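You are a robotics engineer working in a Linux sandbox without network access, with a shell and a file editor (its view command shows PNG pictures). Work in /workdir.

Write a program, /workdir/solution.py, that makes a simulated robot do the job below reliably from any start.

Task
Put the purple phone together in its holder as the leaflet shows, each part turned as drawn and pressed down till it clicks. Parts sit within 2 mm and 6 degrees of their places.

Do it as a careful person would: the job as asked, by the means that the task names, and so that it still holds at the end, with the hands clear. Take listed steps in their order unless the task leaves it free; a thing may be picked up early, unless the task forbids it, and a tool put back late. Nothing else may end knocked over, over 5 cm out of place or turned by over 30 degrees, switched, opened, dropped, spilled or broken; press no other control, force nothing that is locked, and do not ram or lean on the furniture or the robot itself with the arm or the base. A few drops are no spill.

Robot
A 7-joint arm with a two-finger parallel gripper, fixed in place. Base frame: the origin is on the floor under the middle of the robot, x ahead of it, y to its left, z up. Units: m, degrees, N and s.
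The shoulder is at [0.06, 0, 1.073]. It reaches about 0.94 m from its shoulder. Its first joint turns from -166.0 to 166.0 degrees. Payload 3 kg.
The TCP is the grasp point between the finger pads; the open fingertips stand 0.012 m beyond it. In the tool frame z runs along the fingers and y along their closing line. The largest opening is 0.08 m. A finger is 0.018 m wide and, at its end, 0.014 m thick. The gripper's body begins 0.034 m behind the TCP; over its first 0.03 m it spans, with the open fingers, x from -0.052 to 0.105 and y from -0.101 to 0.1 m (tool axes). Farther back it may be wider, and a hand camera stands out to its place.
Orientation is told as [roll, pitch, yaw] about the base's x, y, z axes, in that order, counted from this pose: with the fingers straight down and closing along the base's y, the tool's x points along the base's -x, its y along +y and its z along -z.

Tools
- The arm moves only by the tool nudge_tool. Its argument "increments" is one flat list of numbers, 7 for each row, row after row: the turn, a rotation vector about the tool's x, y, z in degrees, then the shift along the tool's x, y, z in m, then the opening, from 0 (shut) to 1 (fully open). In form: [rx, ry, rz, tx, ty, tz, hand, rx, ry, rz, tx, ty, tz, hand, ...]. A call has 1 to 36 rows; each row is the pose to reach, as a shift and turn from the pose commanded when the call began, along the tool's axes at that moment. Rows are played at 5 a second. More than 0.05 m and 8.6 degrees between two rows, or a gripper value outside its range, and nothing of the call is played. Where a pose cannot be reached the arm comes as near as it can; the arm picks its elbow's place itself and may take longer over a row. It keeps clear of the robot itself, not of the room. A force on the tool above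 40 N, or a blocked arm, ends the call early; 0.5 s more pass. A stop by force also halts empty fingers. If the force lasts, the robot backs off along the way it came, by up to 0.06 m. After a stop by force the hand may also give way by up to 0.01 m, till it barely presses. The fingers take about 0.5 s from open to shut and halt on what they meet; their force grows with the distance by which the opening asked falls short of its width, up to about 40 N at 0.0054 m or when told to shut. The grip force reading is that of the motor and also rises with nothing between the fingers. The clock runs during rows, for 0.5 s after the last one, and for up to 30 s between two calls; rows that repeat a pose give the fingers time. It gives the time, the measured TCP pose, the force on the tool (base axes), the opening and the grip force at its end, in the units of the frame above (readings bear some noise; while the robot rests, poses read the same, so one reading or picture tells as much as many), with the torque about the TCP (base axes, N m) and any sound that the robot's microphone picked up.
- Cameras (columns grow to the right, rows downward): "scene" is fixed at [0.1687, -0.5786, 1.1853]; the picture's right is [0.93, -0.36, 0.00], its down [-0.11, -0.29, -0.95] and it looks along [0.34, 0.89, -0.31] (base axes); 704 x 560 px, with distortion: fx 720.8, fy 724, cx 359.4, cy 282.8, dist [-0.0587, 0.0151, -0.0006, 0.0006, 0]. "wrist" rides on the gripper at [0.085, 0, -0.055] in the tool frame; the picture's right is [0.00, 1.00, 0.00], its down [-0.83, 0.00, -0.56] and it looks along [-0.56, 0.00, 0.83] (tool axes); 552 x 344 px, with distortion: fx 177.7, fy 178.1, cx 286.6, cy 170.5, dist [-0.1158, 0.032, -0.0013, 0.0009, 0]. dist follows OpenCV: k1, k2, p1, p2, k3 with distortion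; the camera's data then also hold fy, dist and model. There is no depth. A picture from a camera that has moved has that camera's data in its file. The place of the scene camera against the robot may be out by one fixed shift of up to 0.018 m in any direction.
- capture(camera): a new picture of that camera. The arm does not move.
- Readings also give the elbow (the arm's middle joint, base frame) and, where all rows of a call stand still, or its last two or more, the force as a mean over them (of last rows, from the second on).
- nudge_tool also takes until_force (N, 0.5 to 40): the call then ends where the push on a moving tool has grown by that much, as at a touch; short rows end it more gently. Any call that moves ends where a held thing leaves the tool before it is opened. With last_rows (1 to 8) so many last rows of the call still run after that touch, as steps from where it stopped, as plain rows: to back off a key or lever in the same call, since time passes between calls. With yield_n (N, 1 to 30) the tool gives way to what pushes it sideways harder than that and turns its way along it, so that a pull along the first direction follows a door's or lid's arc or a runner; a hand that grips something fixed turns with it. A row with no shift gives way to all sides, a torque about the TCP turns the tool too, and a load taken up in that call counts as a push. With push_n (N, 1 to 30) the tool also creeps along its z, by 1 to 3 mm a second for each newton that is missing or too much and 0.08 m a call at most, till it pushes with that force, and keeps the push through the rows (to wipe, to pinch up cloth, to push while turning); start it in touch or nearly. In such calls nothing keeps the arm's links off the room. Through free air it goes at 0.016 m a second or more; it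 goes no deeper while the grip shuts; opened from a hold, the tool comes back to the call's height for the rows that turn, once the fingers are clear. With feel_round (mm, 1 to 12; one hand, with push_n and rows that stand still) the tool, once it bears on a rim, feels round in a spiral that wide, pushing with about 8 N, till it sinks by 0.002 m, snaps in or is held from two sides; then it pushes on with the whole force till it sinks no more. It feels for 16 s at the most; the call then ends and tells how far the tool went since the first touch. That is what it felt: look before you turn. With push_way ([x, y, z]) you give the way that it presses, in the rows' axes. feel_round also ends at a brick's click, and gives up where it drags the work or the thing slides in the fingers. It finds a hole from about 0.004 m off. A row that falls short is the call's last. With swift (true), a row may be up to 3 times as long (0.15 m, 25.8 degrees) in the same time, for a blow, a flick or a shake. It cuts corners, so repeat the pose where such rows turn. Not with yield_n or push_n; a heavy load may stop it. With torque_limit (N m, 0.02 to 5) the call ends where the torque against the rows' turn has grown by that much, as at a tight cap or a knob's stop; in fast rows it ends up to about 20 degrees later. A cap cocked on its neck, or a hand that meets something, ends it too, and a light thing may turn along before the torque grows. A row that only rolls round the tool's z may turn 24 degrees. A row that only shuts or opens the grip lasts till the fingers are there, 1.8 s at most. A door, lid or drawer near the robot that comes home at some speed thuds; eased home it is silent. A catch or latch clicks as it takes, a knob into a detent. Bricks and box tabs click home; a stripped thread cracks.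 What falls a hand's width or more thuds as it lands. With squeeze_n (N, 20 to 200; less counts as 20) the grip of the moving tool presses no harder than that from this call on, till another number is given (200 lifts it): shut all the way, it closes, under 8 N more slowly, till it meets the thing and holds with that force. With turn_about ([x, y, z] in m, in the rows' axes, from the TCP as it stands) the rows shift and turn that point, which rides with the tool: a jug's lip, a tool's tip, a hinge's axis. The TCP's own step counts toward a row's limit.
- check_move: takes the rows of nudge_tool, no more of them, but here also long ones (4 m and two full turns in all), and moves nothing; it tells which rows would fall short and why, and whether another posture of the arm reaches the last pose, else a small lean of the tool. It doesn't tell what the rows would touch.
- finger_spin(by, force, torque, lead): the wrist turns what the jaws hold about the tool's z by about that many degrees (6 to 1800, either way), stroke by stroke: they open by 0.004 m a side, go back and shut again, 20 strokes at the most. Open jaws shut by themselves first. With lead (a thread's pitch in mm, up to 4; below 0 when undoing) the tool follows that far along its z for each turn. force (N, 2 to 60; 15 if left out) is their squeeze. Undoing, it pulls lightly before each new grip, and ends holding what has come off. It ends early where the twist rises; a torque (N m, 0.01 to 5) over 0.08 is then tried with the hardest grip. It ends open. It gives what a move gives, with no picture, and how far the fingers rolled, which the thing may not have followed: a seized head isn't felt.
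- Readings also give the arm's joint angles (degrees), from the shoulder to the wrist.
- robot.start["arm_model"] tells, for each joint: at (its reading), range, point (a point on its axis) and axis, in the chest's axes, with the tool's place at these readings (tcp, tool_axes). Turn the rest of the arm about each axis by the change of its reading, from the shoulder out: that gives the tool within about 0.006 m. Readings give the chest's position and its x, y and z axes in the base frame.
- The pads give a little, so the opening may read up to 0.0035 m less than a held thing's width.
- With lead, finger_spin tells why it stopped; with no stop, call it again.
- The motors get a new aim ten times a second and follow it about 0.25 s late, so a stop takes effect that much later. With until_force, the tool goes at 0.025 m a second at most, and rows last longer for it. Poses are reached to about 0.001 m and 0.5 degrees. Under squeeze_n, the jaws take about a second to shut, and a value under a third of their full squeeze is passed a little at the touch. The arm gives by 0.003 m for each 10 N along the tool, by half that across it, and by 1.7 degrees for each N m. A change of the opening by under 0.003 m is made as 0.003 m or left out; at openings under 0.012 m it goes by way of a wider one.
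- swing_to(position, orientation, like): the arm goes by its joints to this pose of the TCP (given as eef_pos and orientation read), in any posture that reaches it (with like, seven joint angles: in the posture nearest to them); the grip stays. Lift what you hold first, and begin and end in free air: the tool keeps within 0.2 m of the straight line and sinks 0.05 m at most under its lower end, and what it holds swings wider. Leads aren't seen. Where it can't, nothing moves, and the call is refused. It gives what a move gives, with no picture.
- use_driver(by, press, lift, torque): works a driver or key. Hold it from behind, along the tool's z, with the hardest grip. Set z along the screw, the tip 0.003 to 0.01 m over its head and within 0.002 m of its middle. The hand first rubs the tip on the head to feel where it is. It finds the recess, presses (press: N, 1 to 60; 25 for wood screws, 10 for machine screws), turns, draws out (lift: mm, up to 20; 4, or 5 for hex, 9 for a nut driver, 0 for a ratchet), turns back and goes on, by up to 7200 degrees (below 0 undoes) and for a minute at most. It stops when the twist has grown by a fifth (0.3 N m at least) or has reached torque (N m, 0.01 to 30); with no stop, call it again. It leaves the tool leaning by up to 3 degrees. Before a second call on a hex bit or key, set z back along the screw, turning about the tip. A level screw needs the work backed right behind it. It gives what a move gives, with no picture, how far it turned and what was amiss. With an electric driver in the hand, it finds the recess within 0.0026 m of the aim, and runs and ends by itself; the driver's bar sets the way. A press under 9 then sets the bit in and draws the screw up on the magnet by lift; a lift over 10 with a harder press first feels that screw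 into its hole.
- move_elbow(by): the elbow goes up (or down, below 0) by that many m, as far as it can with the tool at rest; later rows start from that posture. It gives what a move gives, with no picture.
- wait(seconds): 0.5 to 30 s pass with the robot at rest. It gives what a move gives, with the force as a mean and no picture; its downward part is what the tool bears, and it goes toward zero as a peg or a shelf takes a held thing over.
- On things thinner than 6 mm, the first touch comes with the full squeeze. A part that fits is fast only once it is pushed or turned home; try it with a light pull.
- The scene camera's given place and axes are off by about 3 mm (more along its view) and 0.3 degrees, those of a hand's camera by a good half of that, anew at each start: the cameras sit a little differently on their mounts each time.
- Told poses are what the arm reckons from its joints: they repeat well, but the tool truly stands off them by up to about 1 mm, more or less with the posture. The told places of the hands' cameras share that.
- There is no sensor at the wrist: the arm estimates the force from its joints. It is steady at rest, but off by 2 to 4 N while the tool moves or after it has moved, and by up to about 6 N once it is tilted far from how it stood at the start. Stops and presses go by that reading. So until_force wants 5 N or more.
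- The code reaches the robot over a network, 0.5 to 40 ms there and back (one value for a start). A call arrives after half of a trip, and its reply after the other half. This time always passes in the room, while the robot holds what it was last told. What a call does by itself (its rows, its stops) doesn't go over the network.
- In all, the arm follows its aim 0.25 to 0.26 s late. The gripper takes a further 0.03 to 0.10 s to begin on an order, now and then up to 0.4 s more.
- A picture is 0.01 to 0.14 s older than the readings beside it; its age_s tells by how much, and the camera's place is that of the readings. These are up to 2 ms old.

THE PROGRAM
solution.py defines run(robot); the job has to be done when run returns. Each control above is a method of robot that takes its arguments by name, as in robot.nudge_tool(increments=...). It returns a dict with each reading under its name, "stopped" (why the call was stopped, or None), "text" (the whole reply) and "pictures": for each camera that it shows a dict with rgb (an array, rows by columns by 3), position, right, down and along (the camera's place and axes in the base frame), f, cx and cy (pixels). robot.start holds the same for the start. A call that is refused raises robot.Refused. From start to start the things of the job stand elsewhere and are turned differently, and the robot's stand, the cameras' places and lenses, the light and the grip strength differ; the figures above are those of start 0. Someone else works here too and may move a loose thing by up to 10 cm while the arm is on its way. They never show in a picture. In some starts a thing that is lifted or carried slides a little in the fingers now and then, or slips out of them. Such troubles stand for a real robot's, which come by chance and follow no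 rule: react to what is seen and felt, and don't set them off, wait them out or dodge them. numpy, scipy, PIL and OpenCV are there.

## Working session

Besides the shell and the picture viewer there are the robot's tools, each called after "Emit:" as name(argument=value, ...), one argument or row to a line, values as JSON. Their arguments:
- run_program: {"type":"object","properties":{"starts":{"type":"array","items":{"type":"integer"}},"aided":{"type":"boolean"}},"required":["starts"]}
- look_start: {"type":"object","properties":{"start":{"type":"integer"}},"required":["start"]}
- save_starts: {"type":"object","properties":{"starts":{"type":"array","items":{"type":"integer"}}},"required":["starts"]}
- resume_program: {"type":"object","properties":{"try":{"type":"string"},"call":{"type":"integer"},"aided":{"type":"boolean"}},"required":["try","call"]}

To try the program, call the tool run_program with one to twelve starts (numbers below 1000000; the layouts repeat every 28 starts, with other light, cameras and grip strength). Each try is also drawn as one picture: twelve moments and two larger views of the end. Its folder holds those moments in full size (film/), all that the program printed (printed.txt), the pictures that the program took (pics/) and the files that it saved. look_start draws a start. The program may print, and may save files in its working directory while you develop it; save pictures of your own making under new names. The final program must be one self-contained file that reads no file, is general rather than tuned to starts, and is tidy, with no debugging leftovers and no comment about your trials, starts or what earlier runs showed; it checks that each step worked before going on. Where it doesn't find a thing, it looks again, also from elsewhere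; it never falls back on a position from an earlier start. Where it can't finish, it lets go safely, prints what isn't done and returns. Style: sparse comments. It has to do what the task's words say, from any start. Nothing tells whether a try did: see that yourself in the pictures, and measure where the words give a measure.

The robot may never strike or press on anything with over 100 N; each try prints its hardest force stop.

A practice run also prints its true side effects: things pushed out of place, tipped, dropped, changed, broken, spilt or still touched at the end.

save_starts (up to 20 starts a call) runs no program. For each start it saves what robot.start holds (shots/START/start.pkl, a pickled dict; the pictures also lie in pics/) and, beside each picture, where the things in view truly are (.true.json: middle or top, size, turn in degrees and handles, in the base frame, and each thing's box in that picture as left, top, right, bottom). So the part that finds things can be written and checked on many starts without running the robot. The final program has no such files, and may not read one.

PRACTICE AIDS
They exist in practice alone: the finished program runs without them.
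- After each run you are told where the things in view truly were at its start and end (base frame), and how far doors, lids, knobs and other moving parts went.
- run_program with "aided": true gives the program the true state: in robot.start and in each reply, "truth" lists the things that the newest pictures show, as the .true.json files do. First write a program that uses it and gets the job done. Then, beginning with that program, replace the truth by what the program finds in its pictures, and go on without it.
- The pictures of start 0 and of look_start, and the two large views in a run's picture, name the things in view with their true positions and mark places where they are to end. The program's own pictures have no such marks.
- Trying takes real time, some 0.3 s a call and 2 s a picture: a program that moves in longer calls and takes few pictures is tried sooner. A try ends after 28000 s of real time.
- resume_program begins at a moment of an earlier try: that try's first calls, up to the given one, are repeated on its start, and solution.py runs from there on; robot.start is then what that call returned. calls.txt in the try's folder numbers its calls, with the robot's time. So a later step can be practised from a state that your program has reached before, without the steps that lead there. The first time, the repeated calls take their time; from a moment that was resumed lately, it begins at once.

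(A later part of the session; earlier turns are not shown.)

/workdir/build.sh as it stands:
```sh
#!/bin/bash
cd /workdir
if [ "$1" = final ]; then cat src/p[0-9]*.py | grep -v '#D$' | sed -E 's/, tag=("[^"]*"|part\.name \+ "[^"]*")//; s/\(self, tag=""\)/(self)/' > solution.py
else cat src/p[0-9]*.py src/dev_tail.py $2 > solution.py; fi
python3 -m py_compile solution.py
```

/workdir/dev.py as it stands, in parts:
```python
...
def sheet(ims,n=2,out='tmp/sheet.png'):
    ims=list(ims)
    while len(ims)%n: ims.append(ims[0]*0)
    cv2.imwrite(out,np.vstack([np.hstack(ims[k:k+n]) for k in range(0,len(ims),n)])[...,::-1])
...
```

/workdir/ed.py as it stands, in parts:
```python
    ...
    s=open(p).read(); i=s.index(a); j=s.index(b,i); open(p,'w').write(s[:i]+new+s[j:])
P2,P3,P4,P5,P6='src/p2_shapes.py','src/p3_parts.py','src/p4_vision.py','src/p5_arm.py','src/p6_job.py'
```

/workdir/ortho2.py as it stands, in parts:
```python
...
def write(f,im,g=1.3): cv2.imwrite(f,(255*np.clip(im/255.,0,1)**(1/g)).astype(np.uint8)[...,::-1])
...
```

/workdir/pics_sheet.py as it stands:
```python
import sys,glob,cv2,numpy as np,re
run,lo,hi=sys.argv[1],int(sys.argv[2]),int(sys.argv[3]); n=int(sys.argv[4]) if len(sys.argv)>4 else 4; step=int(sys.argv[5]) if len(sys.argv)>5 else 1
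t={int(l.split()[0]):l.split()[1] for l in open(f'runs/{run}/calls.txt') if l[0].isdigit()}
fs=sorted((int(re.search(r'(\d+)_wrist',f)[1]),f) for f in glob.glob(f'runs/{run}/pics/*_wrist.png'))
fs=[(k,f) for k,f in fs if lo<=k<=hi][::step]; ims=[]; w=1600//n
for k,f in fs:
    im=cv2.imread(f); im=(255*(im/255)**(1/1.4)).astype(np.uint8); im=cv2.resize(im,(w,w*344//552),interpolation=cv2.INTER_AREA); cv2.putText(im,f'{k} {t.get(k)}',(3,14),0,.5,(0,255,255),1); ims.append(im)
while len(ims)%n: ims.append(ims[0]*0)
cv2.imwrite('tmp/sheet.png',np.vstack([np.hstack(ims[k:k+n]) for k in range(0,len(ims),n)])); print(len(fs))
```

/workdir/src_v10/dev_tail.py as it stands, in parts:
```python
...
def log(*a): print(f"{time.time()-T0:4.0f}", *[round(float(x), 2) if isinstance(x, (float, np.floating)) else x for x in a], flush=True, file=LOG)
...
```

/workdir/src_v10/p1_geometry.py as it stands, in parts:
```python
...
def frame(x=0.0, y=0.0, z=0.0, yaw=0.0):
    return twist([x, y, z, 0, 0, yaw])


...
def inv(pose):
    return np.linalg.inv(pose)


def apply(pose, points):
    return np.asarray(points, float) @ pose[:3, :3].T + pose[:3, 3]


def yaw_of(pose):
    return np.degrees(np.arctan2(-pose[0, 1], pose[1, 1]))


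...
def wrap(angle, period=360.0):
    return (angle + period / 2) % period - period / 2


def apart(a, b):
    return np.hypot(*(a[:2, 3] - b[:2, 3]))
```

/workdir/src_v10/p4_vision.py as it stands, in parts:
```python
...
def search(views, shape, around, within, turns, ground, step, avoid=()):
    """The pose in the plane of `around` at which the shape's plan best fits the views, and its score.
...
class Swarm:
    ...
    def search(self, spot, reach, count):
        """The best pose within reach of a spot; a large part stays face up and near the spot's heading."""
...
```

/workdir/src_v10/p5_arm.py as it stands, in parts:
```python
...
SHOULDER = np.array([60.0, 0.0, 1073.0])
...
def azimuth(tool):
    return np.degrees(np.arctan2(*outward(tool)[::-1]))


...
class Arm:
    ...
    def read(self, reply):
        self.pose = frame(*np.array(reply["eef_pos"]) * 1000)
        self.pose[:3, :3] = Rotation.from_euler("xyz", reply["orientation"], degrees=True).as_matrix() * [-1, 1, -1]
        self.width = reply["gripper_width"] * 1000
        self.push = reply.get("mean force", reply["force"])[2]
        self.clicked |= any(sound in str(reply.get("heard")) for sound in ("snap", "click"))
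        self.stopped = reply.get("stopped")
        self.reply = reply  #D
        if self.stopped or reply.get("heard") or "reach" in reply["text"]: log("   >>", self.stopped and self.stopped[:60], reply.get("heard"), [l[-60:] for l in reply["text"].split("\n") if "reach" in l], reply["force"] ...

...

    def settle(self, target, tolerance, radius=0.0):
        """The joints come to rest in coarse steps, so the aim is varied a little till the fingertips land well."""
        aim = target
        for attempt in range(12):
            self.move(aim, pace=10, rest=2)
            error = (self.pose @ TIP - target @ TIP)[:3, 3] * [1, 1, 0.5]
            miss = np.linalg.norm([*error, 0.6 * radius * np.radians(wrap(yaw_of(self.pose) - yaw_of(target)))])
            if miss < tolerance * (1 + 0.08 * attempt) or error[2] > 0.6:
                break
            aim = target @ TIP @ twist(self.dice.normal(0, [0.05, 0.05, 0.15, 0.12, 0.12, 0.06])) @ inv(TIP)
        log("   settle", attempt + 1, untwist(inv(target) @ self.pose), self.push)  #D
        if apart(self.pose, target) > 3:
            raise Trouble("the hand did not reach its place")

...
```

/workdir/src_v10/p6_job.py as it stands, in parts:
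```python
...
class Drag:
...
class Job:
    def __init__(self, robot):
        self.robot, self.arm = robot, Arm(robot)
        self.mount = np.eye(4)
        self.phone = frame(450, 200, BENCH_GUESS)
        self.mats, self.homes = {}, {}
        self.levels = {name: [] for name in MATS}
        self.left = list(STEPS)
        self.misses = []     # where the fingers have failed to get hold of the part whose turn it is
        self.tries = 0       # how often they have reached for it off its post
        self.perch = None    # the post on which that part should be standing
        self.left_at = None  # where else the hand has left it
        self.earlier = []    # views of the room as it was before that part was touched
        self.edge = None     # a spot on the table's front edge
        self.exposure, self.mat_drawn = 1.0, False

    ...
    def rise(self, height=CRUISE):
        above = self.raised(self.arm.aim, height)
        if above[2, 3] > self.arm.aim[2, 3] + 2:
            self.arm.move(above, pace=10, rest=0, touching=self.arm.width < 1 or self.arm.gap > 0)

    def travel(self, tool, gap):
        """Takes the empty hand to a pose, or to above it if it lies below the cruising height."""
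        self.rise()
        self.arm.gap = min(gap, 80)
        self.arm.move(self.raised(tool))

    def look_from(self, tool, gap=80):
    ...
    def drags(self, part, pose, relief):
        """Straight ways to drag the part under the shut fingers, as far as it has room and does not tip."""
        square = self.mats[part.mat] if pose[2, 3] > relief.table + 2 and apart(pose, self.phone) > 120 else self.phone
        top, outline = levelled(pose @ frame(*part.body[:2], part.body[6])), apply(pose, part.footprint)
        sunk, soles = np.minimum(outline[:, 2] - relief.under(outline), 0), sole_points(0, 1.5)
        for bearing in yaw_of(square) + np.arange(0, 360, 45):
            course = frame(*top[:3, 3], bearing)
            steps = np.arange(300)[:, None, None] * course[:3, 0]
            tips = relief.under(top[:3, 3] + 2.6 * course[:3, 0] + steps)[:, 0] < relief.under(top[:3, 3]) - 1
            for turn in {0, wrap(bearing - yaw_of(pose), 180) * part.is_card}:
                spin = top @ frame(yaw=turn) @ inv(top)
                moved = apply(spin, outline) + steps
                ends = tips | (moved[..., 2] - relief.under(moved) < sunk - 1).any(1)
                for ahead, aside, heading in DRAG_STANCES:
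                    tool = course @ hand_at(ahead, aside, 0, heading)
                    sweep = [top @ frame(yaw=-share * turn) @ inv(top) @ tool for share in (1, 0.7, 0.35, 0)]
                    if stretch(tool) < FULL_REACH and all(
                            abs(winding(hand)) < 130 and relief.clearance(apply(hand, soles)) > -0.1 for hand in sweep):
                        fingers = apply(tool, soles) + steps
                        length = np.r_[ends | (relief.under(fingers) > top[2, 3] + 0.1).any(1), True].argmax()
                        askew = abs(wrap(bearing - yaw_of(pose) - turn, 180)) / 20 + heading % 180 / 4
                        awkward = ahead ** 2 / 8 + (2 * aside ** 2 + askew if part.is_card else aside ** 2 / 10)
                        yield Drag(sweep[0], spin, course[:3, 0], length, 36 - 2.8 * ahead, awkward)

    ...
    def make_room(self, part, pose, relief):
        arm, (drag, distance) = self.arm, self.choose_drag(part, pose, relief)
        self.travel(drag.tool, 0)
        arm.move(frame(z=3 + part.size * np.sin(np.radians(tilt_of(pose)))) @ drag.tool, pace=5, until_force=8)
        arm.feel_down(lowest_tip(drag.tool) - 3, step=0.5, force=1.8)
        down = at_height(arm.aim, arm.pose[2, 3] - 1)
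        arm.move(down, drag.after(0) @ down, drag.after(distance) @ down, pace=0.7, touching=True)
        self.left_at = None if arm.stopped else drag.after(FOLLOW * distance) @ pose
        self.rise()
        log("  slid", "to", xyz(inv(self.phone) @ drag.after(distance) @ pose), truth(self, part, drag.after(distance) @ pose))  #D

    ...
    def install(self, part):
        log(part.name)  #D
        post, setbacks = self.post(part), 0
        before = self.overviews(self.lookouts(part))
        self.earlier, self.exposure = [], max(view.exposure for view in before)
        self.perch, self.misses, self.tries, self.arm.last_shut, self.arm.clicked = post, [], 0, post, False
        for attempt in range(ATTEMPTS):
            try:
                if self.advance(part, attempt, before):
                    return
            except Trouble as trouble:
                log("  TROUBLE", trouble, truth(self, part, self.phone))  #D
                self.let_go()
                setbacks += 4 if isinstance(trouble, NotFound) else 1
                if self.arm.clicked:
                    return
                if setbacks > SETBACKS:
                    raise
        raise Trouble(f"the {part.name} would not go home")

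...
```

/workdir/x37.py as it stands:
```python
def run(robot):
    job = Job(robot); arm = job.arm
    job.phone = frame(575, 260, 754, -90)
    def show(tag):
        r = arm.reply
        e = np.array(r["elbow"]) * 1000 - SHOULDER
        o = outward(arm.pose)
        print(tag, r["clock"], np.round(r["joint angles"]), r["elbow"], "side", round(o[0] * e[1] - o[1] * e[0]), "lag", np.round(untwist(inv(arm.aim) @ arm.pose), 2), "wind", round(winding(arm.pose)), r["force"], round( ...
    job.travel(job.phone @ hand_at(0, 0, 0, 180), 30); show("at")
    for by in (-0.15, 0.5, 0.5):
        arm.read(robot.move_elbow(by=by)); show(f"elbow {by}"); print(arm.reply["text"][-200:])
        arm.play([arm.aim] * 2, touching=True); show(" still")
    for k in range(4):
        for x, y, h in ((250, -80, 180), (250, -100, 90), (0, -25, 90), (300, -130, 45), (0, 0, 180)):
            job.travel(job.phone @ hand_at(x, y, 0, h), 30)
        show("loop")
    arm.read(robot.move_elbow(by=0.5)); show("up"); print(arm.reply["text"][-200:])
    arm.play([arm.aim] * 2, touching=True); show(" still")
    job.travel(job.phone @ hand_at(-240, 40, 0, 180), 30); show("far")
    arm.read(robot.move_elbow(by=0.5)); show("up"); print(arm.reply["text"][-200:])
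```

Emit:
run_program(
  starts=[27],
)

```text
start 27: the program crashed; ended at 6 s after 4 calls; force stops 0; side effects: none; picture: runs/076_start27/film.png
truly, at the start (base frame, m): phone chassis middle [0.447, 0.504, 0.755], turned -90.0 degrees; logic board middle [0.541, 0.504, 0.753], turned -90.0 degrees; port board middle [0.546, 0.077, 0.753], turned -91.0 degrees; selfie camera middle [0.546, 0.023, 0.753], turned -91.0 degrees; ear speaker middle [0.545, -0.031, 0.753], turned -91.0 degrees; headphone module middle [0.545, -0.085, 0.753], turned -91.0 degrees; speaker block middle [0.496, 0.077, 0.754], turned -91.0 degrees; coin motor middle [0.496, 0.023, 0.753], turned -91.0 degrees; wide camera middle [0.495, -0.031, 0.753], turned -91.0 degrees; zoom camera middle [0.495, -0.085, 0.753], turned -91.0 degrees; square shield middle [0.444, 0.078, 0.752], turned -91.0 degrees; long shield middle [0.444, 0.024, 0.752], turned -91.0 degrees; micro sim middle [0.443, -0.03, 0.751], turned -91.0 degrees; memory card middle [0.443, -0.084, 0.751], turned -91.0 degrees; link board middle [0.392, 0.078, 0.752], turned -91.0 degrees; pouch battery middle [0.608, 0.049, 0.753], turned -91.0 degrees
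truly, at the end (base frame, m): phone chassis middle [0.447, 0.504, 0.755], turned -90.0 degrees; logic board middle [0.541, 0.504, 0.753], turned -90.0 degrees; ear speaker middle [0.545, -0.031, 0.753], turned -91.0 degrees; headphone module middle [0.545, -0.085, 0.753], turned -91.0 degrees; wide camera middle [0.495, -0.031, 0.753], turned -91.0 degrees; zoom camera middle [0.495, -0.085, 0.753], turned -91.0 degrees; long shield middle [0.444, 0.024, 0.752], turned -91.0 degrees; micro sim middle [0.443, -0.03, 0.751], turned -91.0 degrees; memory card middle [0.443, -0.084, 0.751], turned -91.0 degrees; charging coil middle [0.607, -0.059, 0.752], turned -91.0 degrees; antenna cover middle [0.392, 0.024, 0.754], turned -1.0 degrees; back shell middle [0.637, 0.504, 0.754], turned -90.0 degrees; camera bezel middle [0.391, -0.03, 0.752], turned -1.0 degrees; large parts rest middle [0.539, 0.504, 0.748], turned -90.0 degrees; small parts rest middle [0.5, -0.004, 0.748], turned -91.0 degrees; phone leaflet middle [0.852, 0.178, 0.873], turned -98.0 degrees
at 3.1 [ 26.  32.   1. 120.  -1.  28. -63.] [0.275, 0.1041, 1.2949] side -4 lag [-0.    0.07  0.42 -0.14  0.   -0.14] wind -18 [0.0, -0.8, -0.2] 29.8
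elbow -0.15 5.5 [-38.  72.  70. 114. -81.  65. -20.] [0.3511, -0.1311, 1.1409] side -248 lag [ 0.8  -0.63 -0.18 -0.04 -0.1   0.06] wind -18 [0.8, -1.0, 2.0] 29.8
angles: [-38.3, 72.5, 70.2, 113.8, -80.8, 65.3, -19.5]
elbow: [0.3511, -0.1311, 1.1409]
chest position: [0.0001, -0.0002, 1.0732]
chest axes: [[1.0, -0.0001, 0.0], [0.0001, 1.0, 0.0], [0.0, 0.0, 1.0]]
 still 6.4 [-38.  72.  70. 114. -81.  65. -20.] [0.3522, -0.13, 1.1421] side -248 lag [ 0.1  -0.23 -0.08 -0.04 -0.1  -0.04] wind -18 [1.2, -0.6, 2.0] 29.8
Traceback (most recent call last):
  File "solution.py", line 1624, in run
    arm.read(robot.move_elbow(by=by)); show(f"elbow {by}"); print(arm.reply["text"][-200:])
             ~~~~~~~~~~~~~~~~^^^^^^^
Refused: 0.5 is not a number from -0.4 to 0.4
```

View /workdir/tmp/sheet.png

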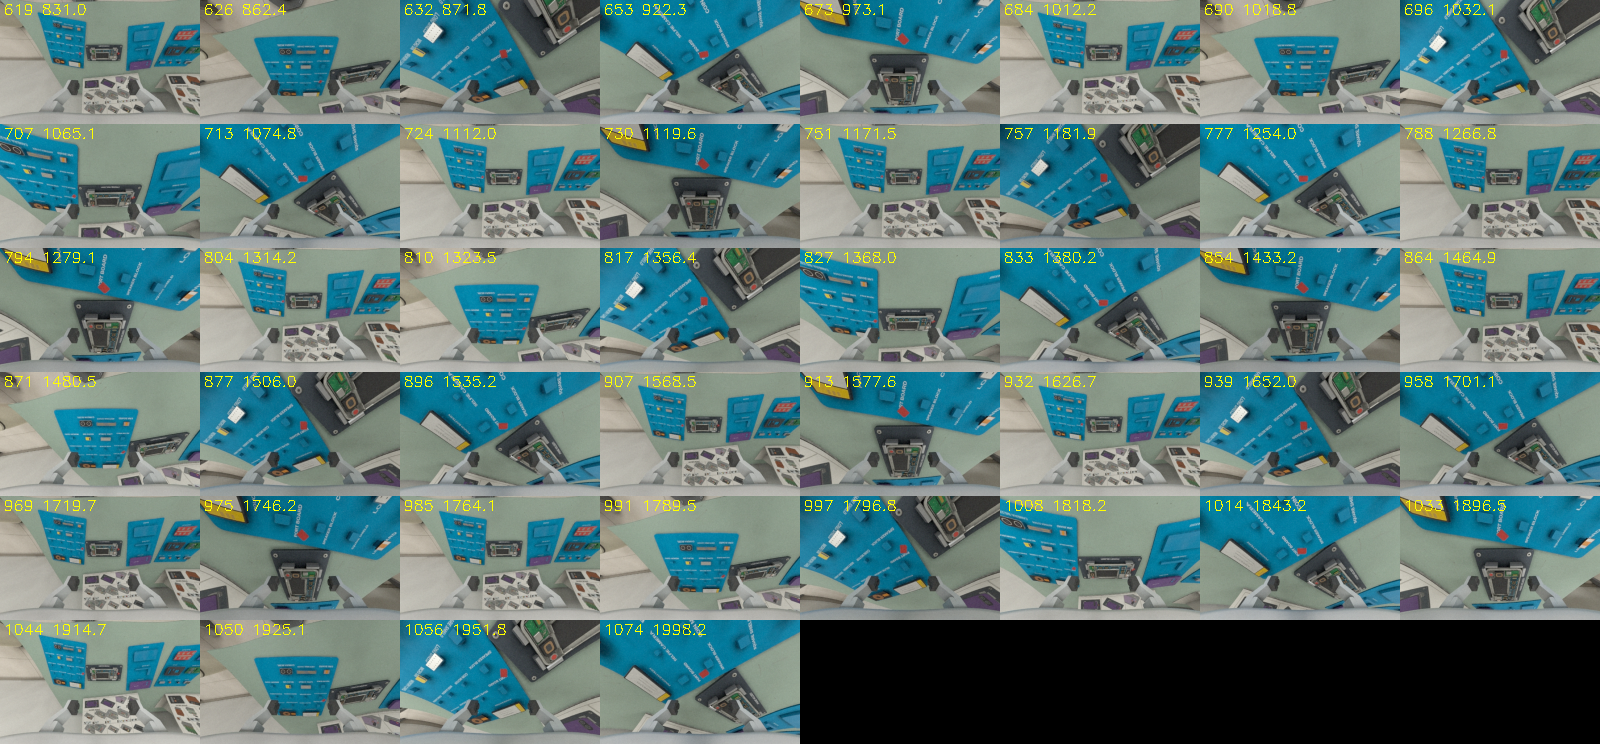

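```bash
cd /workdir && sed -i 's/0\.5, 0\.5)/0.4, 0.4)/; s/by=0\.5/by=0.4/g' x37.py && ./build.sh dev x37.py; awk '$2>3150 && $2<4300 {printf "%s:%d:%s ", $1,$2,substr($4,1,1)}' runs/075_start328/calls.txt | cut -c1-5000; lo=$(awk '$2>3150 {print $1; exit}' runs/075_start328/calls.txt); hi=$(awk '$2>4000 {print $1; exit}' runs/075_start328/calls.txt); python3 pics_sheet.py 075_start328 $lo $hi 8 2
```

```text
1794:3160:n 1795:3160:c 1796:3163:n 1797:3163:c 1798:3165:n 1799:3165:c 1800:3168:n 1801:3168:c 1802:3187:n 1803:3189:n 1804:3189:c 1805:3191:n 1806:3191:c 1807:3199:n 1808:3201:n 1809:3202:n 1810:3203:n 1811:3204:n 1812:3206:n 1813:3207:n 1814:3208:n 1815:3209:n 1816:3210:n 1817:3211:n 1818:3212:n 1819:3214:n 1820:3215:n 1821:3217:n 1822:3218:n 1823:3220:n 1824:3220:c 1825:3223:n 1826:3223:c 1827:3227:n 1828:3227:c 1829:3229:n 1830:3229:c 1831:3233:n 1832:3233:c 1833:3235:n 1834:3235:c 1835:3238:n 1836:3238:c 1837:3254:n 1838:3254:c 1839:3256:n 1840:3256:c 1841:3259:n 1842:3259:c 1843:3278:n 1844:3281:n 1845:3282:n 1846:3283:n 1847:3284:n 1848:3285:n 1849:3286:n 1850:3288:n 1851:3289:n 1852:3290:n 1853:3291:n 1854:3292:n 1855:3293:n 1856:3294:n 1857:3296:n 1858:3297:n 1859:3298:n 1860:3299:n 1861:3300:n 1862:3305:n 1863:3307:n 1864:3309:n 1865:3310:n 1866:3312:n 1867:3314:n 1868:3314:c 1869:3318:n 1870:3318:c 1871:3322:n 1872:3322:c 1873:3324:n 1874:3324:c 1875:3328:n 1876:3328:c 1877:3330:n 1878:3330:c 1879:3333:n 1880:3333:c 1881:3347:n 1882:3350:n 1883:3351:n 1884:3352:n 1885:3353:n 1886:3354:n 1887:3355:n 1888:3356:n 1889:3357:n 1890:3359:n 1891:3360:n 1892:3361:n 1893:3362:n 1894:3363:n 1895:3365:n 1896:3369:n 1897:3370:n 1898:3371:n 1899:3374:n 1900:3377:n 1901:3377:c 1902:3380:n 1903:3380:c 1904:3384:n 1905:3384:c 1906:3386:n 1907:3386:c 1908:3390:n 1909:3390:c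 1910:3392:n 1911:3392:c 1912:3395:n 1913:3395:c 1914:3410:n 1915:3413:n 1916:3414:n 1917:3415:n 1918:3416:n 1919:3417:n 1920:3418:n 1921:3420:n 1922:3421:n 1923:3422:n 1924:3423:n 1925:3424:n 1926:3425:n 1927:3426:n 1928:3429:n 1929:3430:n 1930:3431:n 1931:3434:n 1932:3437:n 1933:3437:c 1934:3440:n 1935:3440:c 1936:3444:n 1937:3444:c 1938:3446:n 1939:3446:c 1940:3450:n 1941:3450:c 1942:3452:n 1943:3452:c 1944:3455:n 1945:3455:c 1946:3470:n 1947:3473:n 1948:3474:n 1949:3476:n 1950:3477:n 1951:3478:n 1952:3479:n 1953:3480:n 1954:3481:n 1955:3482:n 1956:3483:n 1957:3484:n 1958:3485:n 1959:3487:n 1960:3488:n 1961:3489:n 1962:3492:n 1963:3495:n 1964:3496:n 1965:3497:n 1966:3500:n 1967:3503:n 1968:3503:c 1969:3506:n 1970:3507:c 1971:3510:n 1972:3510:c 1973:3513:n 1974:3513:c 1975:3517:n 1976:3517:c 1977:3518:n 1978:3519:c 1979:3522:n 1980:3522:c 1981:3537:n 1982:3540:n 1983:3541:n 1984:3542:n 1985:3543:n 1986:3544:n 1987:3545:n 1988:3547:n 1989:3548:n 1990:3549:n 1991:3550:n 1992:3551:n 1993:3554:n 1994:3557:n 1995:3558:n 1996:3559:n 1997:3562:n 1998:3565:n 1999:3565:c 2000:3568:n 2001:3568:c 2002:3572:n 2003:3572:c 2004:3574:n 2005:3574:c 2006:3578:n 2007:3578:c 2008:3580:n 2009:3580:c 2010:3584:n 2011:3584:c 2012:3599:n 2013:3602:n 2014:3603:n 2015:3604:n 2016:3605:n 2017:3606:n 2018:3607:n 2019:3608:n 2020:3609:n 2021:3611:n 2022:3612:n 2023:3613:n 2024:3614:n 2025:3617:n 2026:3618:n 2027:3618:n 2028:3622:n 2029:3625:n 2030:3625:c 2031:3628:n 2032:3628:c 2033:3632:n 2034:3632:c 2035:3634:n 2036:3634:c 2037:3638:n 2038:3638:c 2039:3640:n 2040:3640:c 2041:3643:n 2042:3643:c 2043:3659:n 2044:3659:c 2045:3661:n 2046:3661:c 2047:3664:n 2048:3664:c 2049:3680:n 2050:3683:n 2051:3684:n 2052:3685:n 2053:3686:n 2054:3687:n 2055:3688:n 2056:3689:n 2057:3691:n 2058:3692:n 2059:3693:n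 2060:3694:n 2061:3695:n 2062:3696:n 2063:3697:n 2064:3698:n 2065:3701:n 2066:3702:n 2067:3703:n 2068:3707:n 2069:3710:n 2070:3710:c 2071:3713:n 2072:3713:c 2073:3717:n 2074:3717:c 2075:3719:n 2076:3719:c 2077:3726:n 2078:3726:c 2079:3728:n 2080:3728:c 2081:3731:n 2082:3731:c 2083:3750:n 2084:3750:c 2085:3752:n 2086:3752:c 2087:3755:n 2088:3755:c 2089:3772:n 2090:3772:c 2091:3774:n 2092:3774:c 2093:3777:n 2094:3777:c 2095:3794:n 2096:3794:c 2097:3796:n 2098:3796:c 2099:3799:n 2100:3799:c 2101:3816:n 2102:3816:c 2103:3818:n 2104:3818:c 2105:3821:n 2106:3821:c 2107:3839:n 2108:3841:n 2109:3841:n 2110:3842:n 2111:3845:n 2112:3845:c 2113:3849:n 2114:3849:c 2115:3852:n 2116:3852:c 2117:3853:n 2118:3853:c 2119:3855:n 2120:3855:c 2121:3856:n 2122:3856:c 2123:3857:n 2124:3857:c 2125:3870:n 2126:3870:c 2127:3871:n 2128:3871:c 2129:3872:n 2130:3872:c 2131:3885:n 2132:3887:n 2133:3888:n 2134:3889:n 2135:3890:n 2136:3892:n 2137:3892:c 2138:3895:n 2139:3895:c 2140:3899:n 2141:3899:c 2142:3900:n 2143:3900:c 2144:3902:n 2145:3902:c 2146:3903:n 2147:3903:c 2148:3904:n 2149:3904:c 2150:3919:n 2151:3921:n 2152:3923:n 2153:3924:n 2154:3925:n 2155:3926:n 2156:3926:c 2157:3930:n 2158:3930:c 2159:3933:n 2160:3933:c 2161:3935:n 2162:3935:c 2163:3937:n 2164:3937:c 2165:3938:n 2166:3938:c 2167:3939:n 2168:3939:c 2169:3952:n 2170:3954:n 2171:3956:n 2172:3957:n 2173:3958:n 2174:3959:n 2175:3959:c 2176:3963:n 2177:3963:c 2178:3967:n 2179:3967:c 2180:3971:n 2181:3971:c 2182:3972:n 2183:3972:c 2184:3975:n 2185:3975:c 2186:3975:n 2187:3975:c 2188:3976:n 2189:3976:c 2190:3991:n 2191:3993:n 2192:3994:n 2193:3995:n 2194:3996:n 2195:3997:n 2196:3997:c 2197:4001:n 2198:4001:c 2199:4004:n 2200:4004:c 2201:4006:n 2202:4006:c 2203:4008:n 2204:4008:c 2205:4009:n 2206:4009:c 2207:4010:n 2208:4010:c 2209:4026:n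 2210:402
61
```

Emit:
run_program(
  starts=[27],
)

```text
start 27: the program ran to its end; ended at 74 s after 31 calls; force stops 0; side effects: none; picture: runs/077_start27/film.png
truly, at the start (base frame, m): phone chassis middle [0.447, 0.504, 0.755], turned -90.0 degrees; logic board middle [0.541, 0.504, 0.753], turned -90.0 degrees; port board middle [0.546, 0.077, 0.753], turned -91.0 degrees; selfie camera middle [0.546, 0.023, 0.753], turned -91.0 degrees; ear speaker middle [0.545, -0.031, 0.753], turned -91.0 degrees; headphone module middle [0.545, -0.085, 0.753], turned -91.0 degrees; speaker block middle [0.496, 0.077, 0.754], turned -91.0 degrees; coin motor middle [0.496, 0.023, 0.753], turned -91.0 degrees; wide camera middle [0.495, -0.031, 0.753], turned -91.0 degrees; zoom camera middle [0.495, -0.085, 0.753], turned -91.0 degrees; square shield middle [0.444, 0.078, 0.752], turned -91.0 degrees; long shield middle [0.444, 0.024, 0.752], turned -91.0 degrees; micro sim middle [0.443, -0.03, 0.751], turned -91.0 degrees; memory card middle [0.443, -0.084, 0.751], turned -91.0 degrees; link board middle [0.392, 0.078, 0.752], turned -91.0 degrees; pouch battery middle [0.608, 0.049, 0.753], turned -91.0 degrees
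truly, at the end (base frame, m): phone chassis middle [0.447, 0.504, 0.755], turned -90.0 degrees; logic board middle [0.541, 0.504, 0.753], turned -90.0 degrees; port board middle [0.546, 0.077, 0.753], turned -91.0 degrees; selfie camera middle [0.546, 0.023, 0.753], turned -91.0 degrees; ear speaker middle [0.545, -0.031, 0.753], turned -91.0 degrees; headphone module middle [0.545, -0.085, 0.753], turned -91.0 degrees; speaker block middle [0.496, 0.077, 0.754], turned -91.0 degrees; coin motor middle [0.496, 0.023, 0.753], turned -91.0 degrees; wide camera middle [0.495, -0.031, 0.753], turned -91.0 degrees; zoom camera middle [0.495, -0.085, 0.753], turned -91.0 degrees; square shield middle [0.444, 0.078, 0.752], turned -91.0 degrees; long shield middle [0.444, 0.024, 0.752], turned -91.0 degrees; micro sim middle [0.443, -0.03, 0.751], turned -91.0 degrees; memory card middle [0.443, -0.084, 0.751], turned -91.0 degrees; link board middle [0.392, 0.078, 0.752], turned -91.0 degrees; pouch battery middle [0.608, 0.049, 0.753], turned -91.0 degrees
.8, 0.6, 0.9] 29.8
 29.9, -47.3]
elbow: [0.3, 0.05, 1.2891]
out of reach, approached as far as the arm can: row 1
chest position: [0.0001, -0.0001, 1.0732]
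chest axes: [[1.0, 0.0, 0.0], [0.0, 1.0, 0.0], [0.0, 0.0, 1.0]]
 still 9.1 [  5.  35.  21. 119. -24.  30. -47.] [0.3, 0.05, 1.2891] side -64 lag [-0.03 -0.1  -0.05 -0.07  0.03 -0.13] wind -18 [0.6, 1.1, 1.5] 29.8
elbow 0.4 10.2 [ 15.  33.  11. 120. -13.  28. -55.] [0.288, 0.0769, 1.2939] side -34 lag [-0.03  0.1  -0.05 -0.07  0.03 -0.13] wind -18 [2.2, -0.9, 1.8] 29.8
2, -54.6]
elbow: [0.288, 0.0769, 1.2939]
out of reach, approached as far as the arm can: row 1
chest position: [0.0001, -0.0001, 1.0732]
chest axes: [[1.0, 0.0, 0.0], [0.0, 1.0, 0.0], [0.0, 0.0, 1.0]]
 still 11.1 [ 15.  33.  11. 120. -13.  28. -55.] [0.288, 0.0769, 1.2939] side -34 lag [ 0.07 -0.1  -0.15  0.03  0.03 -0.13] wind -18 [2.1, -1.1, 1.7] 29.8
loop 25.6 [ 15.  33.  11. 120. -12.  28. -55.] [0.2878, 0.0781, 1.2942] side -33 lag [ 0.07 -0.    0.07 -0.07  0.07  0.  ] wind -18 [1.8, 0.4, 0.5] 29.8
loop 40.1 [ 15.  33.  11. 120. -13.  28. -54.] [0.2869, 0.0779, 1.294] side -33 lag [-0.28  0.07 -0.42  0.14  0.07 -0.14] wind -18 [0.9, -0.4, 1.4] 29.8
loop 54.7 [ 16.  33.  10. 120. -12.  28. -55.] [0.2871, 0.0791, 1.2939] side -32 lag [-0.    0.35  0.21 -0.07  0.   -0.07] wind -18 [1.4, -1.1, 1.8] 29.8
loop 69.2 [ 16.  33.  10. 120. -12.  28. -55.] [0.287, 0.0791, 1.2941] side -32 lag [-0.14  0.35  0.21  0.    0.07 -0.07] wind -18 [1.3, 0.5, 0.5] 29.8
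up 70.0 [ 16.  33.  10. 120. -12.  28. -55.] [0.287, 0.0791, 1.2941] side -32 lag [ 0.06  0.35  0.31 -0.   -0.03  0.03] wind -18 [1.3, 0.4, 0.6] 29.8
0, -54.9]
elbow: [0.287, 0.0791, 1.2941]
out of reach, approached as far as the arm can: row 1
chest position: [0.0001, -0.0001, 1.0732]
chest axes: [[1.0, 0.0, 0.0], [0.0, 1.0, 0.0], [0.0, 0.0, 1.0]]
 still 70.9 [ 16.  33.  10. 120. -12.  28. -55.] [0.287, 0.0791, 1.2941] side -32 lag [ 0.06  0.35  0.31 -0.   -0.03  0.03] wind -18 [1.2, 0.5, 0.6] 29.8
far 73.0 [ 34.  58.  11.  72. -12.  51. -42.] [0.309, 0.1871, 1.1721] side -28 lag [ 0.35  0.42  0.21 -0.    0.07  0.  ] wind -3 [1.1, 0.4, 0.7] 29.8
up 73.9 [ 34.  58.  11.  72. -12.  51. -42.] [0.309, 0.1871, 1.1721] side -28 lag [ 0.45  0.22  0.01 -0.   -0.03  0.  ] wind -3 [1.1, 0.4, 0.7] 29.8
0, -42.0]
elbow: [0.309, 0.1871, 1.1721]
out of reach, approached as far as the arm can: row 1
chest position: [0.0001, -0.0001, 1.0732]
chest axes: [[1.0, 0.0, 0.0], [0.0, 1.0, 0.0], [0.0, 0.0, 1.0]]
```

View /workdir/tmp/sheet.png

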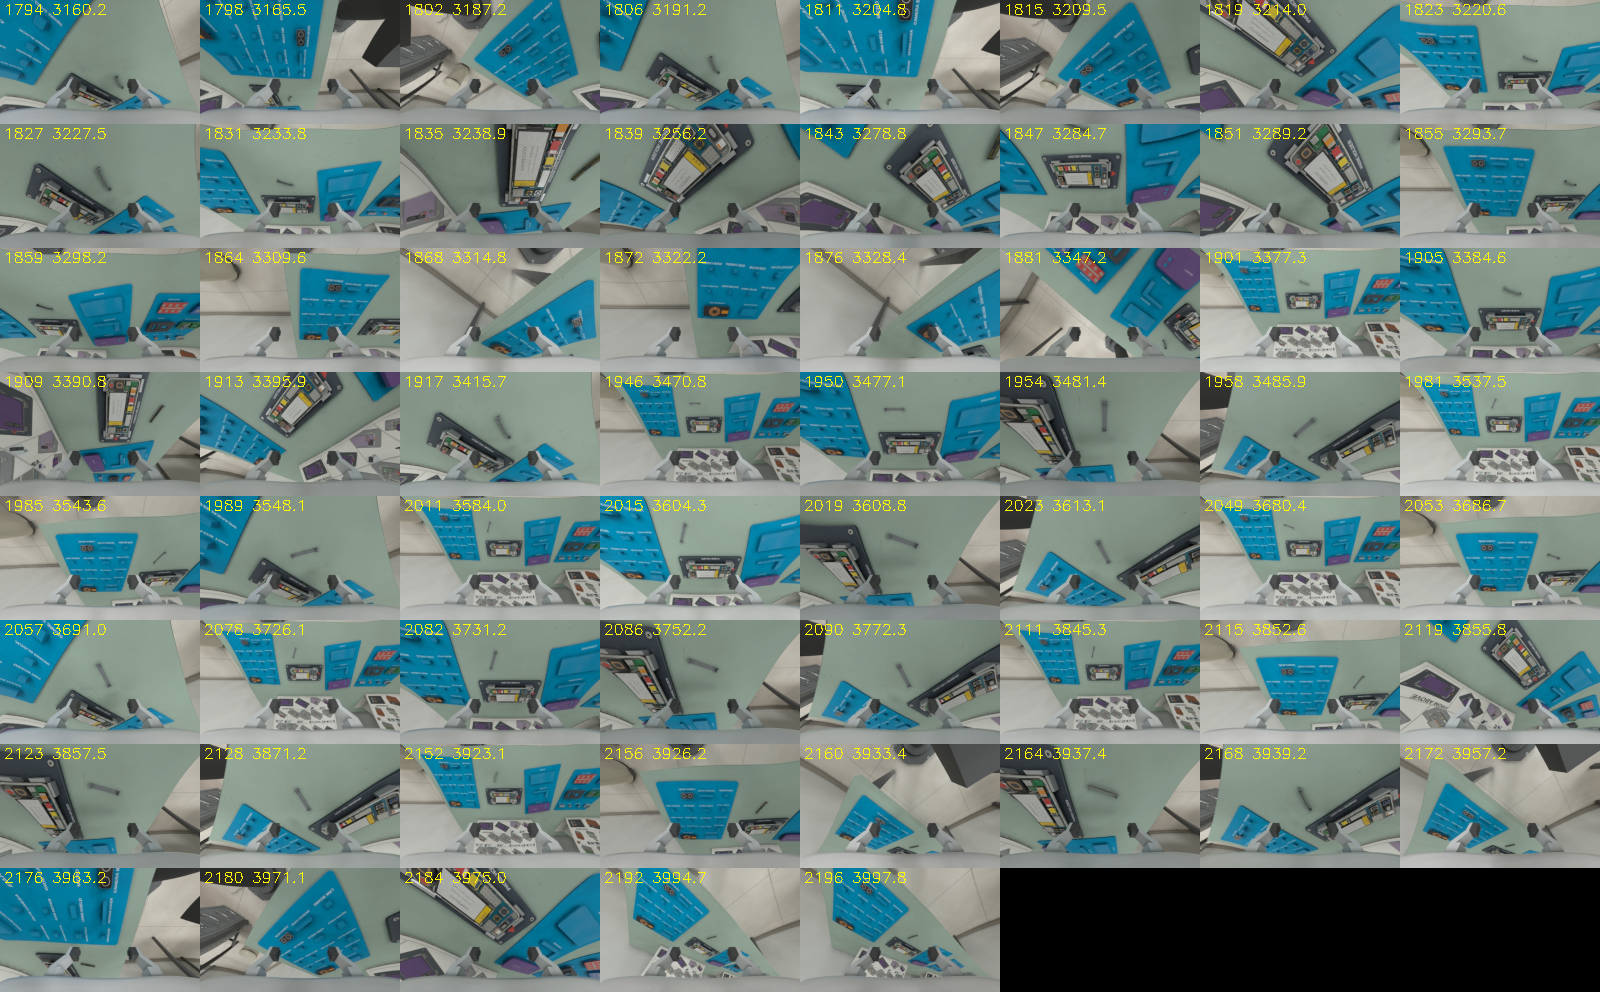

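```bash
cd /workdir && cat > tmp/e.py <<'EOF'
from ed import *
import inspect, ed
def rep(path, a, b):
    s = open(path).read(); assert s.count(a) == 1, (a, s.count(a)); open(path, 'w').write(s.replace(a, b))
A, J = 'src/p5_arm.py', 'src/p6_job.py'
rep(A, '''        self.width = reply["gripper_width"] * 1000
''', '''        self.width, self.elbow = reply["gripper_width"] * 1000, np.array(reply["elbow"]) * 1000
''')
rep(A, '''    def settle(self,''', '''    def lift_elbow(self):
        """Over many moves the elbow creeps sideways, till the wrist runs into its limits."""
        if abs(apply(frame(yaw=-azimuth(self.pose)), self.elbow - SHOULDER)[1]) > 100:
            log("  elbow", self.elbow, self.reply["joint angles"])  #D
            self.read(self.robot.move_elbow(by=0.4))

    def settle(self,''')
rep(J, '''        self.rise()
        self.arm.gap = min(gap, 80)
''', '''        self.rise()
        self.arm.lift_elbow()
        self.arm.gap = min(gap, 80)
''')
rep(J, '''        self.tries = 0       # how often''', '''        self.snags = []      # poses of the hand from which they have failed to drag it
        self.tries = 0       # how often''')
rep(J, '''                        yield Drag(sweep[0],''', '''                        awkward += 20 * sum(apart(sweep[0], snag) < 4 and abs(wrap(yaw_of(inv(snag) @ sweep[0]), 180)) < 25
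                                            for snag in self.snags)
                        yield Drag(sweep[0],''')
rep(J, '''        self.travel(drag.tool, 0)
''', '''        self.snags.append(drag.tool)  # it only counts if the part is still there afterwards
        self.travel(drag.tool, 0)
''')
rep(J, '''        self.left_at = None if arm.stopped else''', '''        if distance < 6 and not arm.stopped:
            self.snags.pop()
        self.left_at = None if arm.stopped else''')
rep(J, '''        self.perch, self.misses, self.tries, self.arm.last_shut, self.arm.clicked = post, [], 0, post, False
''', '''        self.perch, self.misses, self.snags, self.tries = post, [], [], 0
        self.arm.last_shut, self.arm.clicked = post, False
''')
EOF
PYTHONPATH=. python3 tmp/e.py; grep -n "def yaw_of" -A3 src/p1_geometry.py; grep -n "def apart" -A3 src/p1_geometry.py; grep -n "antenna" -A3 src/p2_shapes.py; ls runs/075_start328/pics | grep -c png; ls runs/075_start328/pics | grep png | sort -n | head -30 | tr '\n' ' '; ls runs/075_start328/pics | grep png | sort -n | tail -2; sed -n '/^class View/,/^class Relief/p' src/p4_vision.py | head -70
```

```text
39:def yaw_of(pose):
40-    return np.degrees(np.arctan2(-pose[0, 1], pose[1, 1]))
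41-
42-
55:def apart(a, b):
56-    return np.hypot(*(a[:2, 3] - b[:2, 3]))
57-
58-
74:    "antenna cover": [slab(7.6, 2.2, 0.3, 4.5, "grey", y=-24), slab(7.6, 2.2, 0.3, 4.5, "grey", y=24),
75-                      slab(7.6, 50, 0.6, 5.7, "tin", foot=4.5),
76-                      *[mark(x * s, y * s, length, width, 5.7, "brass") for s in (-1, 1)
77-                        for x, y, length, width in ((0, 20.9, 5.2, 1.3), (2, 14.5, 1.3, 14), (-2, 12, 1.3, 19))]],
668
000_scene.png 000_wrist.png 003_wrist.png 019_wrist.png 021_wrist.png 023_wrist.png 026_wrist.png 028_wrist.png 030_wrist.png 033_wrist.png 036_wrist.png 038_wrist.png 041_wrist.png 043_wrist.png 046_wrist.png 048_wrist.png 091_wrist.png 093_wrist.png 096_wrist.png 098_wrist.png 100_wrist.png 103_wrist.png 105_wrist.png 140_wrist.png 143_wrist.png 145_wrist.png 147_wrist.png 195_wrist.png 197_wrist.png 199_wrist.png 2919_wrist.png
2921_wrist.png
class View:
    """One picture with its lens and its camera's pose; `clear` is 0 where the hand hides the room."""

    known_rays = {}

    def __init__(self, picture, mount=np.eye(4)):
        self.rgb = picture["rgb"].astype(np.float32)
        self.size = np.array(self.rgb.shape[1::-1])
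        u, _, vt = np.linalg.svd(np.array([picture[k] for k in ("right", "down", "along")], float).T)
        self.pose = frame(*np.array(picture["position"]) * 1000)
        self.pose[:3, :3] = u @ vt
        self.pose = self.pose @ mount
        self.focal = np.array([picture["f"], picture.get("fy", picture["f"])], float)
        self.centre = np.array([picture["cx"], picture["cy"]], float)
        self.dist = np.array(picture.get("dist", np.zeros(5)), float)
        self.clear = np.ones(self.rgb.shape[:2], np.float32)

    def hide_hand(self, tool, opening):
        seen = inv(self.pose) @ tool
        for side in (-1, 1):
            corners = [(i * half, side * (opening / 2 + j * thickness), z)
                       for z, half, thickness in FINGER for i in (-1, 1) for j in (0, 1)]
            cv2.fillConvexPoly(self.clear, cv2.convexHull(np.int32(np.round(self.pixels(apply(seen, corners))))), 0)
        self.clear[int(self.pixels(apply(seen, [0, 0, -27]))[1]):] = 0

    def hide(self, shape, pose):
        for u0, v0, u1, v1 in self.boxes(inv(self.pose) @ pose, shape, 3):
            self.clear[v0:v1, u0:u1] = 0

    @property
    def exposure(self):
        """How bright the mats are in this picture, against the palette."""
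        blue = self.rgb[..., 2][is_blue(self.rgb)]
        return float(np.median(blue)) / 115 if len(blue) else 1.0

    @property
    def rays(self):
        key = (*self.focal, *self.centre, *self.dist)
        if key not in self.known_rays:
            grid = np.stack(np.meshgrid(*map(np.arange, self.size)), -1).astype(float)
            lens = np.array([[self.focal[0], 0, self.centre[0]], [0, self.focal[1], self.centre[1]], [0, 0, 1]])
            flat = cv2.undistortPointsIter(grid.reshape(-1, 1, 2), lens, self.dist, None, None, (3, 60, 1e-7))
            self.known_rays[key] = np.float32(np.dstack([flat.reshape(grid.shape), np.ones(grid.shape[:2])]))
        return self.known_rays[key]

    @property
    def trusted(self):
        """1 where the room is seen well: away from the hand and from the picture's far corners and rim."""
        within = self.clear * (np.linalg.norm(self.rays, axis=2) < 2)
        return cv2.erode(within, np.ones((5, 5)), borderValue=0)

    def pixels(self, points):
        """Pixels of points given in the camera's frame."""
        depth = np.maximum(points[..., 2], 1.0)
        x, y = (np.clip(points[..., i] / depth, -3, 3) for i in (0, 1))
        k1, k2, p1, p2, k3 = self.dist
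        r2 = x * x + y * y
        gain = 1 + r2 * (k1 + r2 * (k2 + r2 * k3))
        bent = [x * gain + 2 * p1 * x * y + p2 * (r2 + 2 * x * x), y * gain + p1 * (r2 + 2 * y * y) + 2 * p2 * x * y]
        return np.stack(bent, -1) * self.focal + self.centre

    def boxes(self, seen, shape, margin):
        """Pixel bounds of each layer of a shape whose pose in the camera's frame is `seen`."""
        corners = [[(x + i * a / 2, y + j * b / 2, z) for i in (-1, 0, 1) for j in (-1, 0, 1) for z in (foot, top)]
                   for x, y, a, b, _, foot, top, _ in shape]
        uv = self.pixels(apply(seen, corners))
        return np.clip(np.c_[uv.min(1) - margin, uv.max(1) + margin + 1], 0, np.tile(self.size, 2)).astype(int)

    def from_above(self, plane, ticks):
        """The picture laid out on a grid in the plane z = 0 of a pose, and where the camera sees that plane."""
```

```bash
cd /workdir && python3 - <<'EOF'
import glob,re,cv2,numpy as np
fs=sorted((int(re.search(r'(\d+)_wrist',f)[1]),f) for f in glob.glob('runs/075_start328/pics/*_wrist.png'))
fs=[(k,f) for k,f in fs if 2111<=k<=2200]
print([k for k,f in fs])
ims=[]
for k,f in fs[:35]:
    im=cv2.imread(f); im=cv2.resize(im,(320,200),interpolation=cv2.INTER_AREA); im=(255*(im/255)**(1/1.3)).astype(np.uint8); cv2.putText(im,f'{k}',(3,14),0,.5,(0,255,255),1); ims.append(im)
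while len(ims)%5: ims.append(ims[0]*0)
cv2.imwrite('tmp/sheet.png',np.vstack([np.hstack(ims[k:k+5]) for k in range(0,len(ims),5)]))
EOF
```

```text
[2111, 2113, 2115, 2117, 2119, 2121, 2123, 2125, 2128, 2150, 2152, 2154, 2156, 2158, 2160, 2162, 2164, 2166, 2168, 2170, 2172, 2174, 2176, 2178, 2180, 2182, 2184, 2186, 2192, 2194, 2196, 2198, 2200]
```

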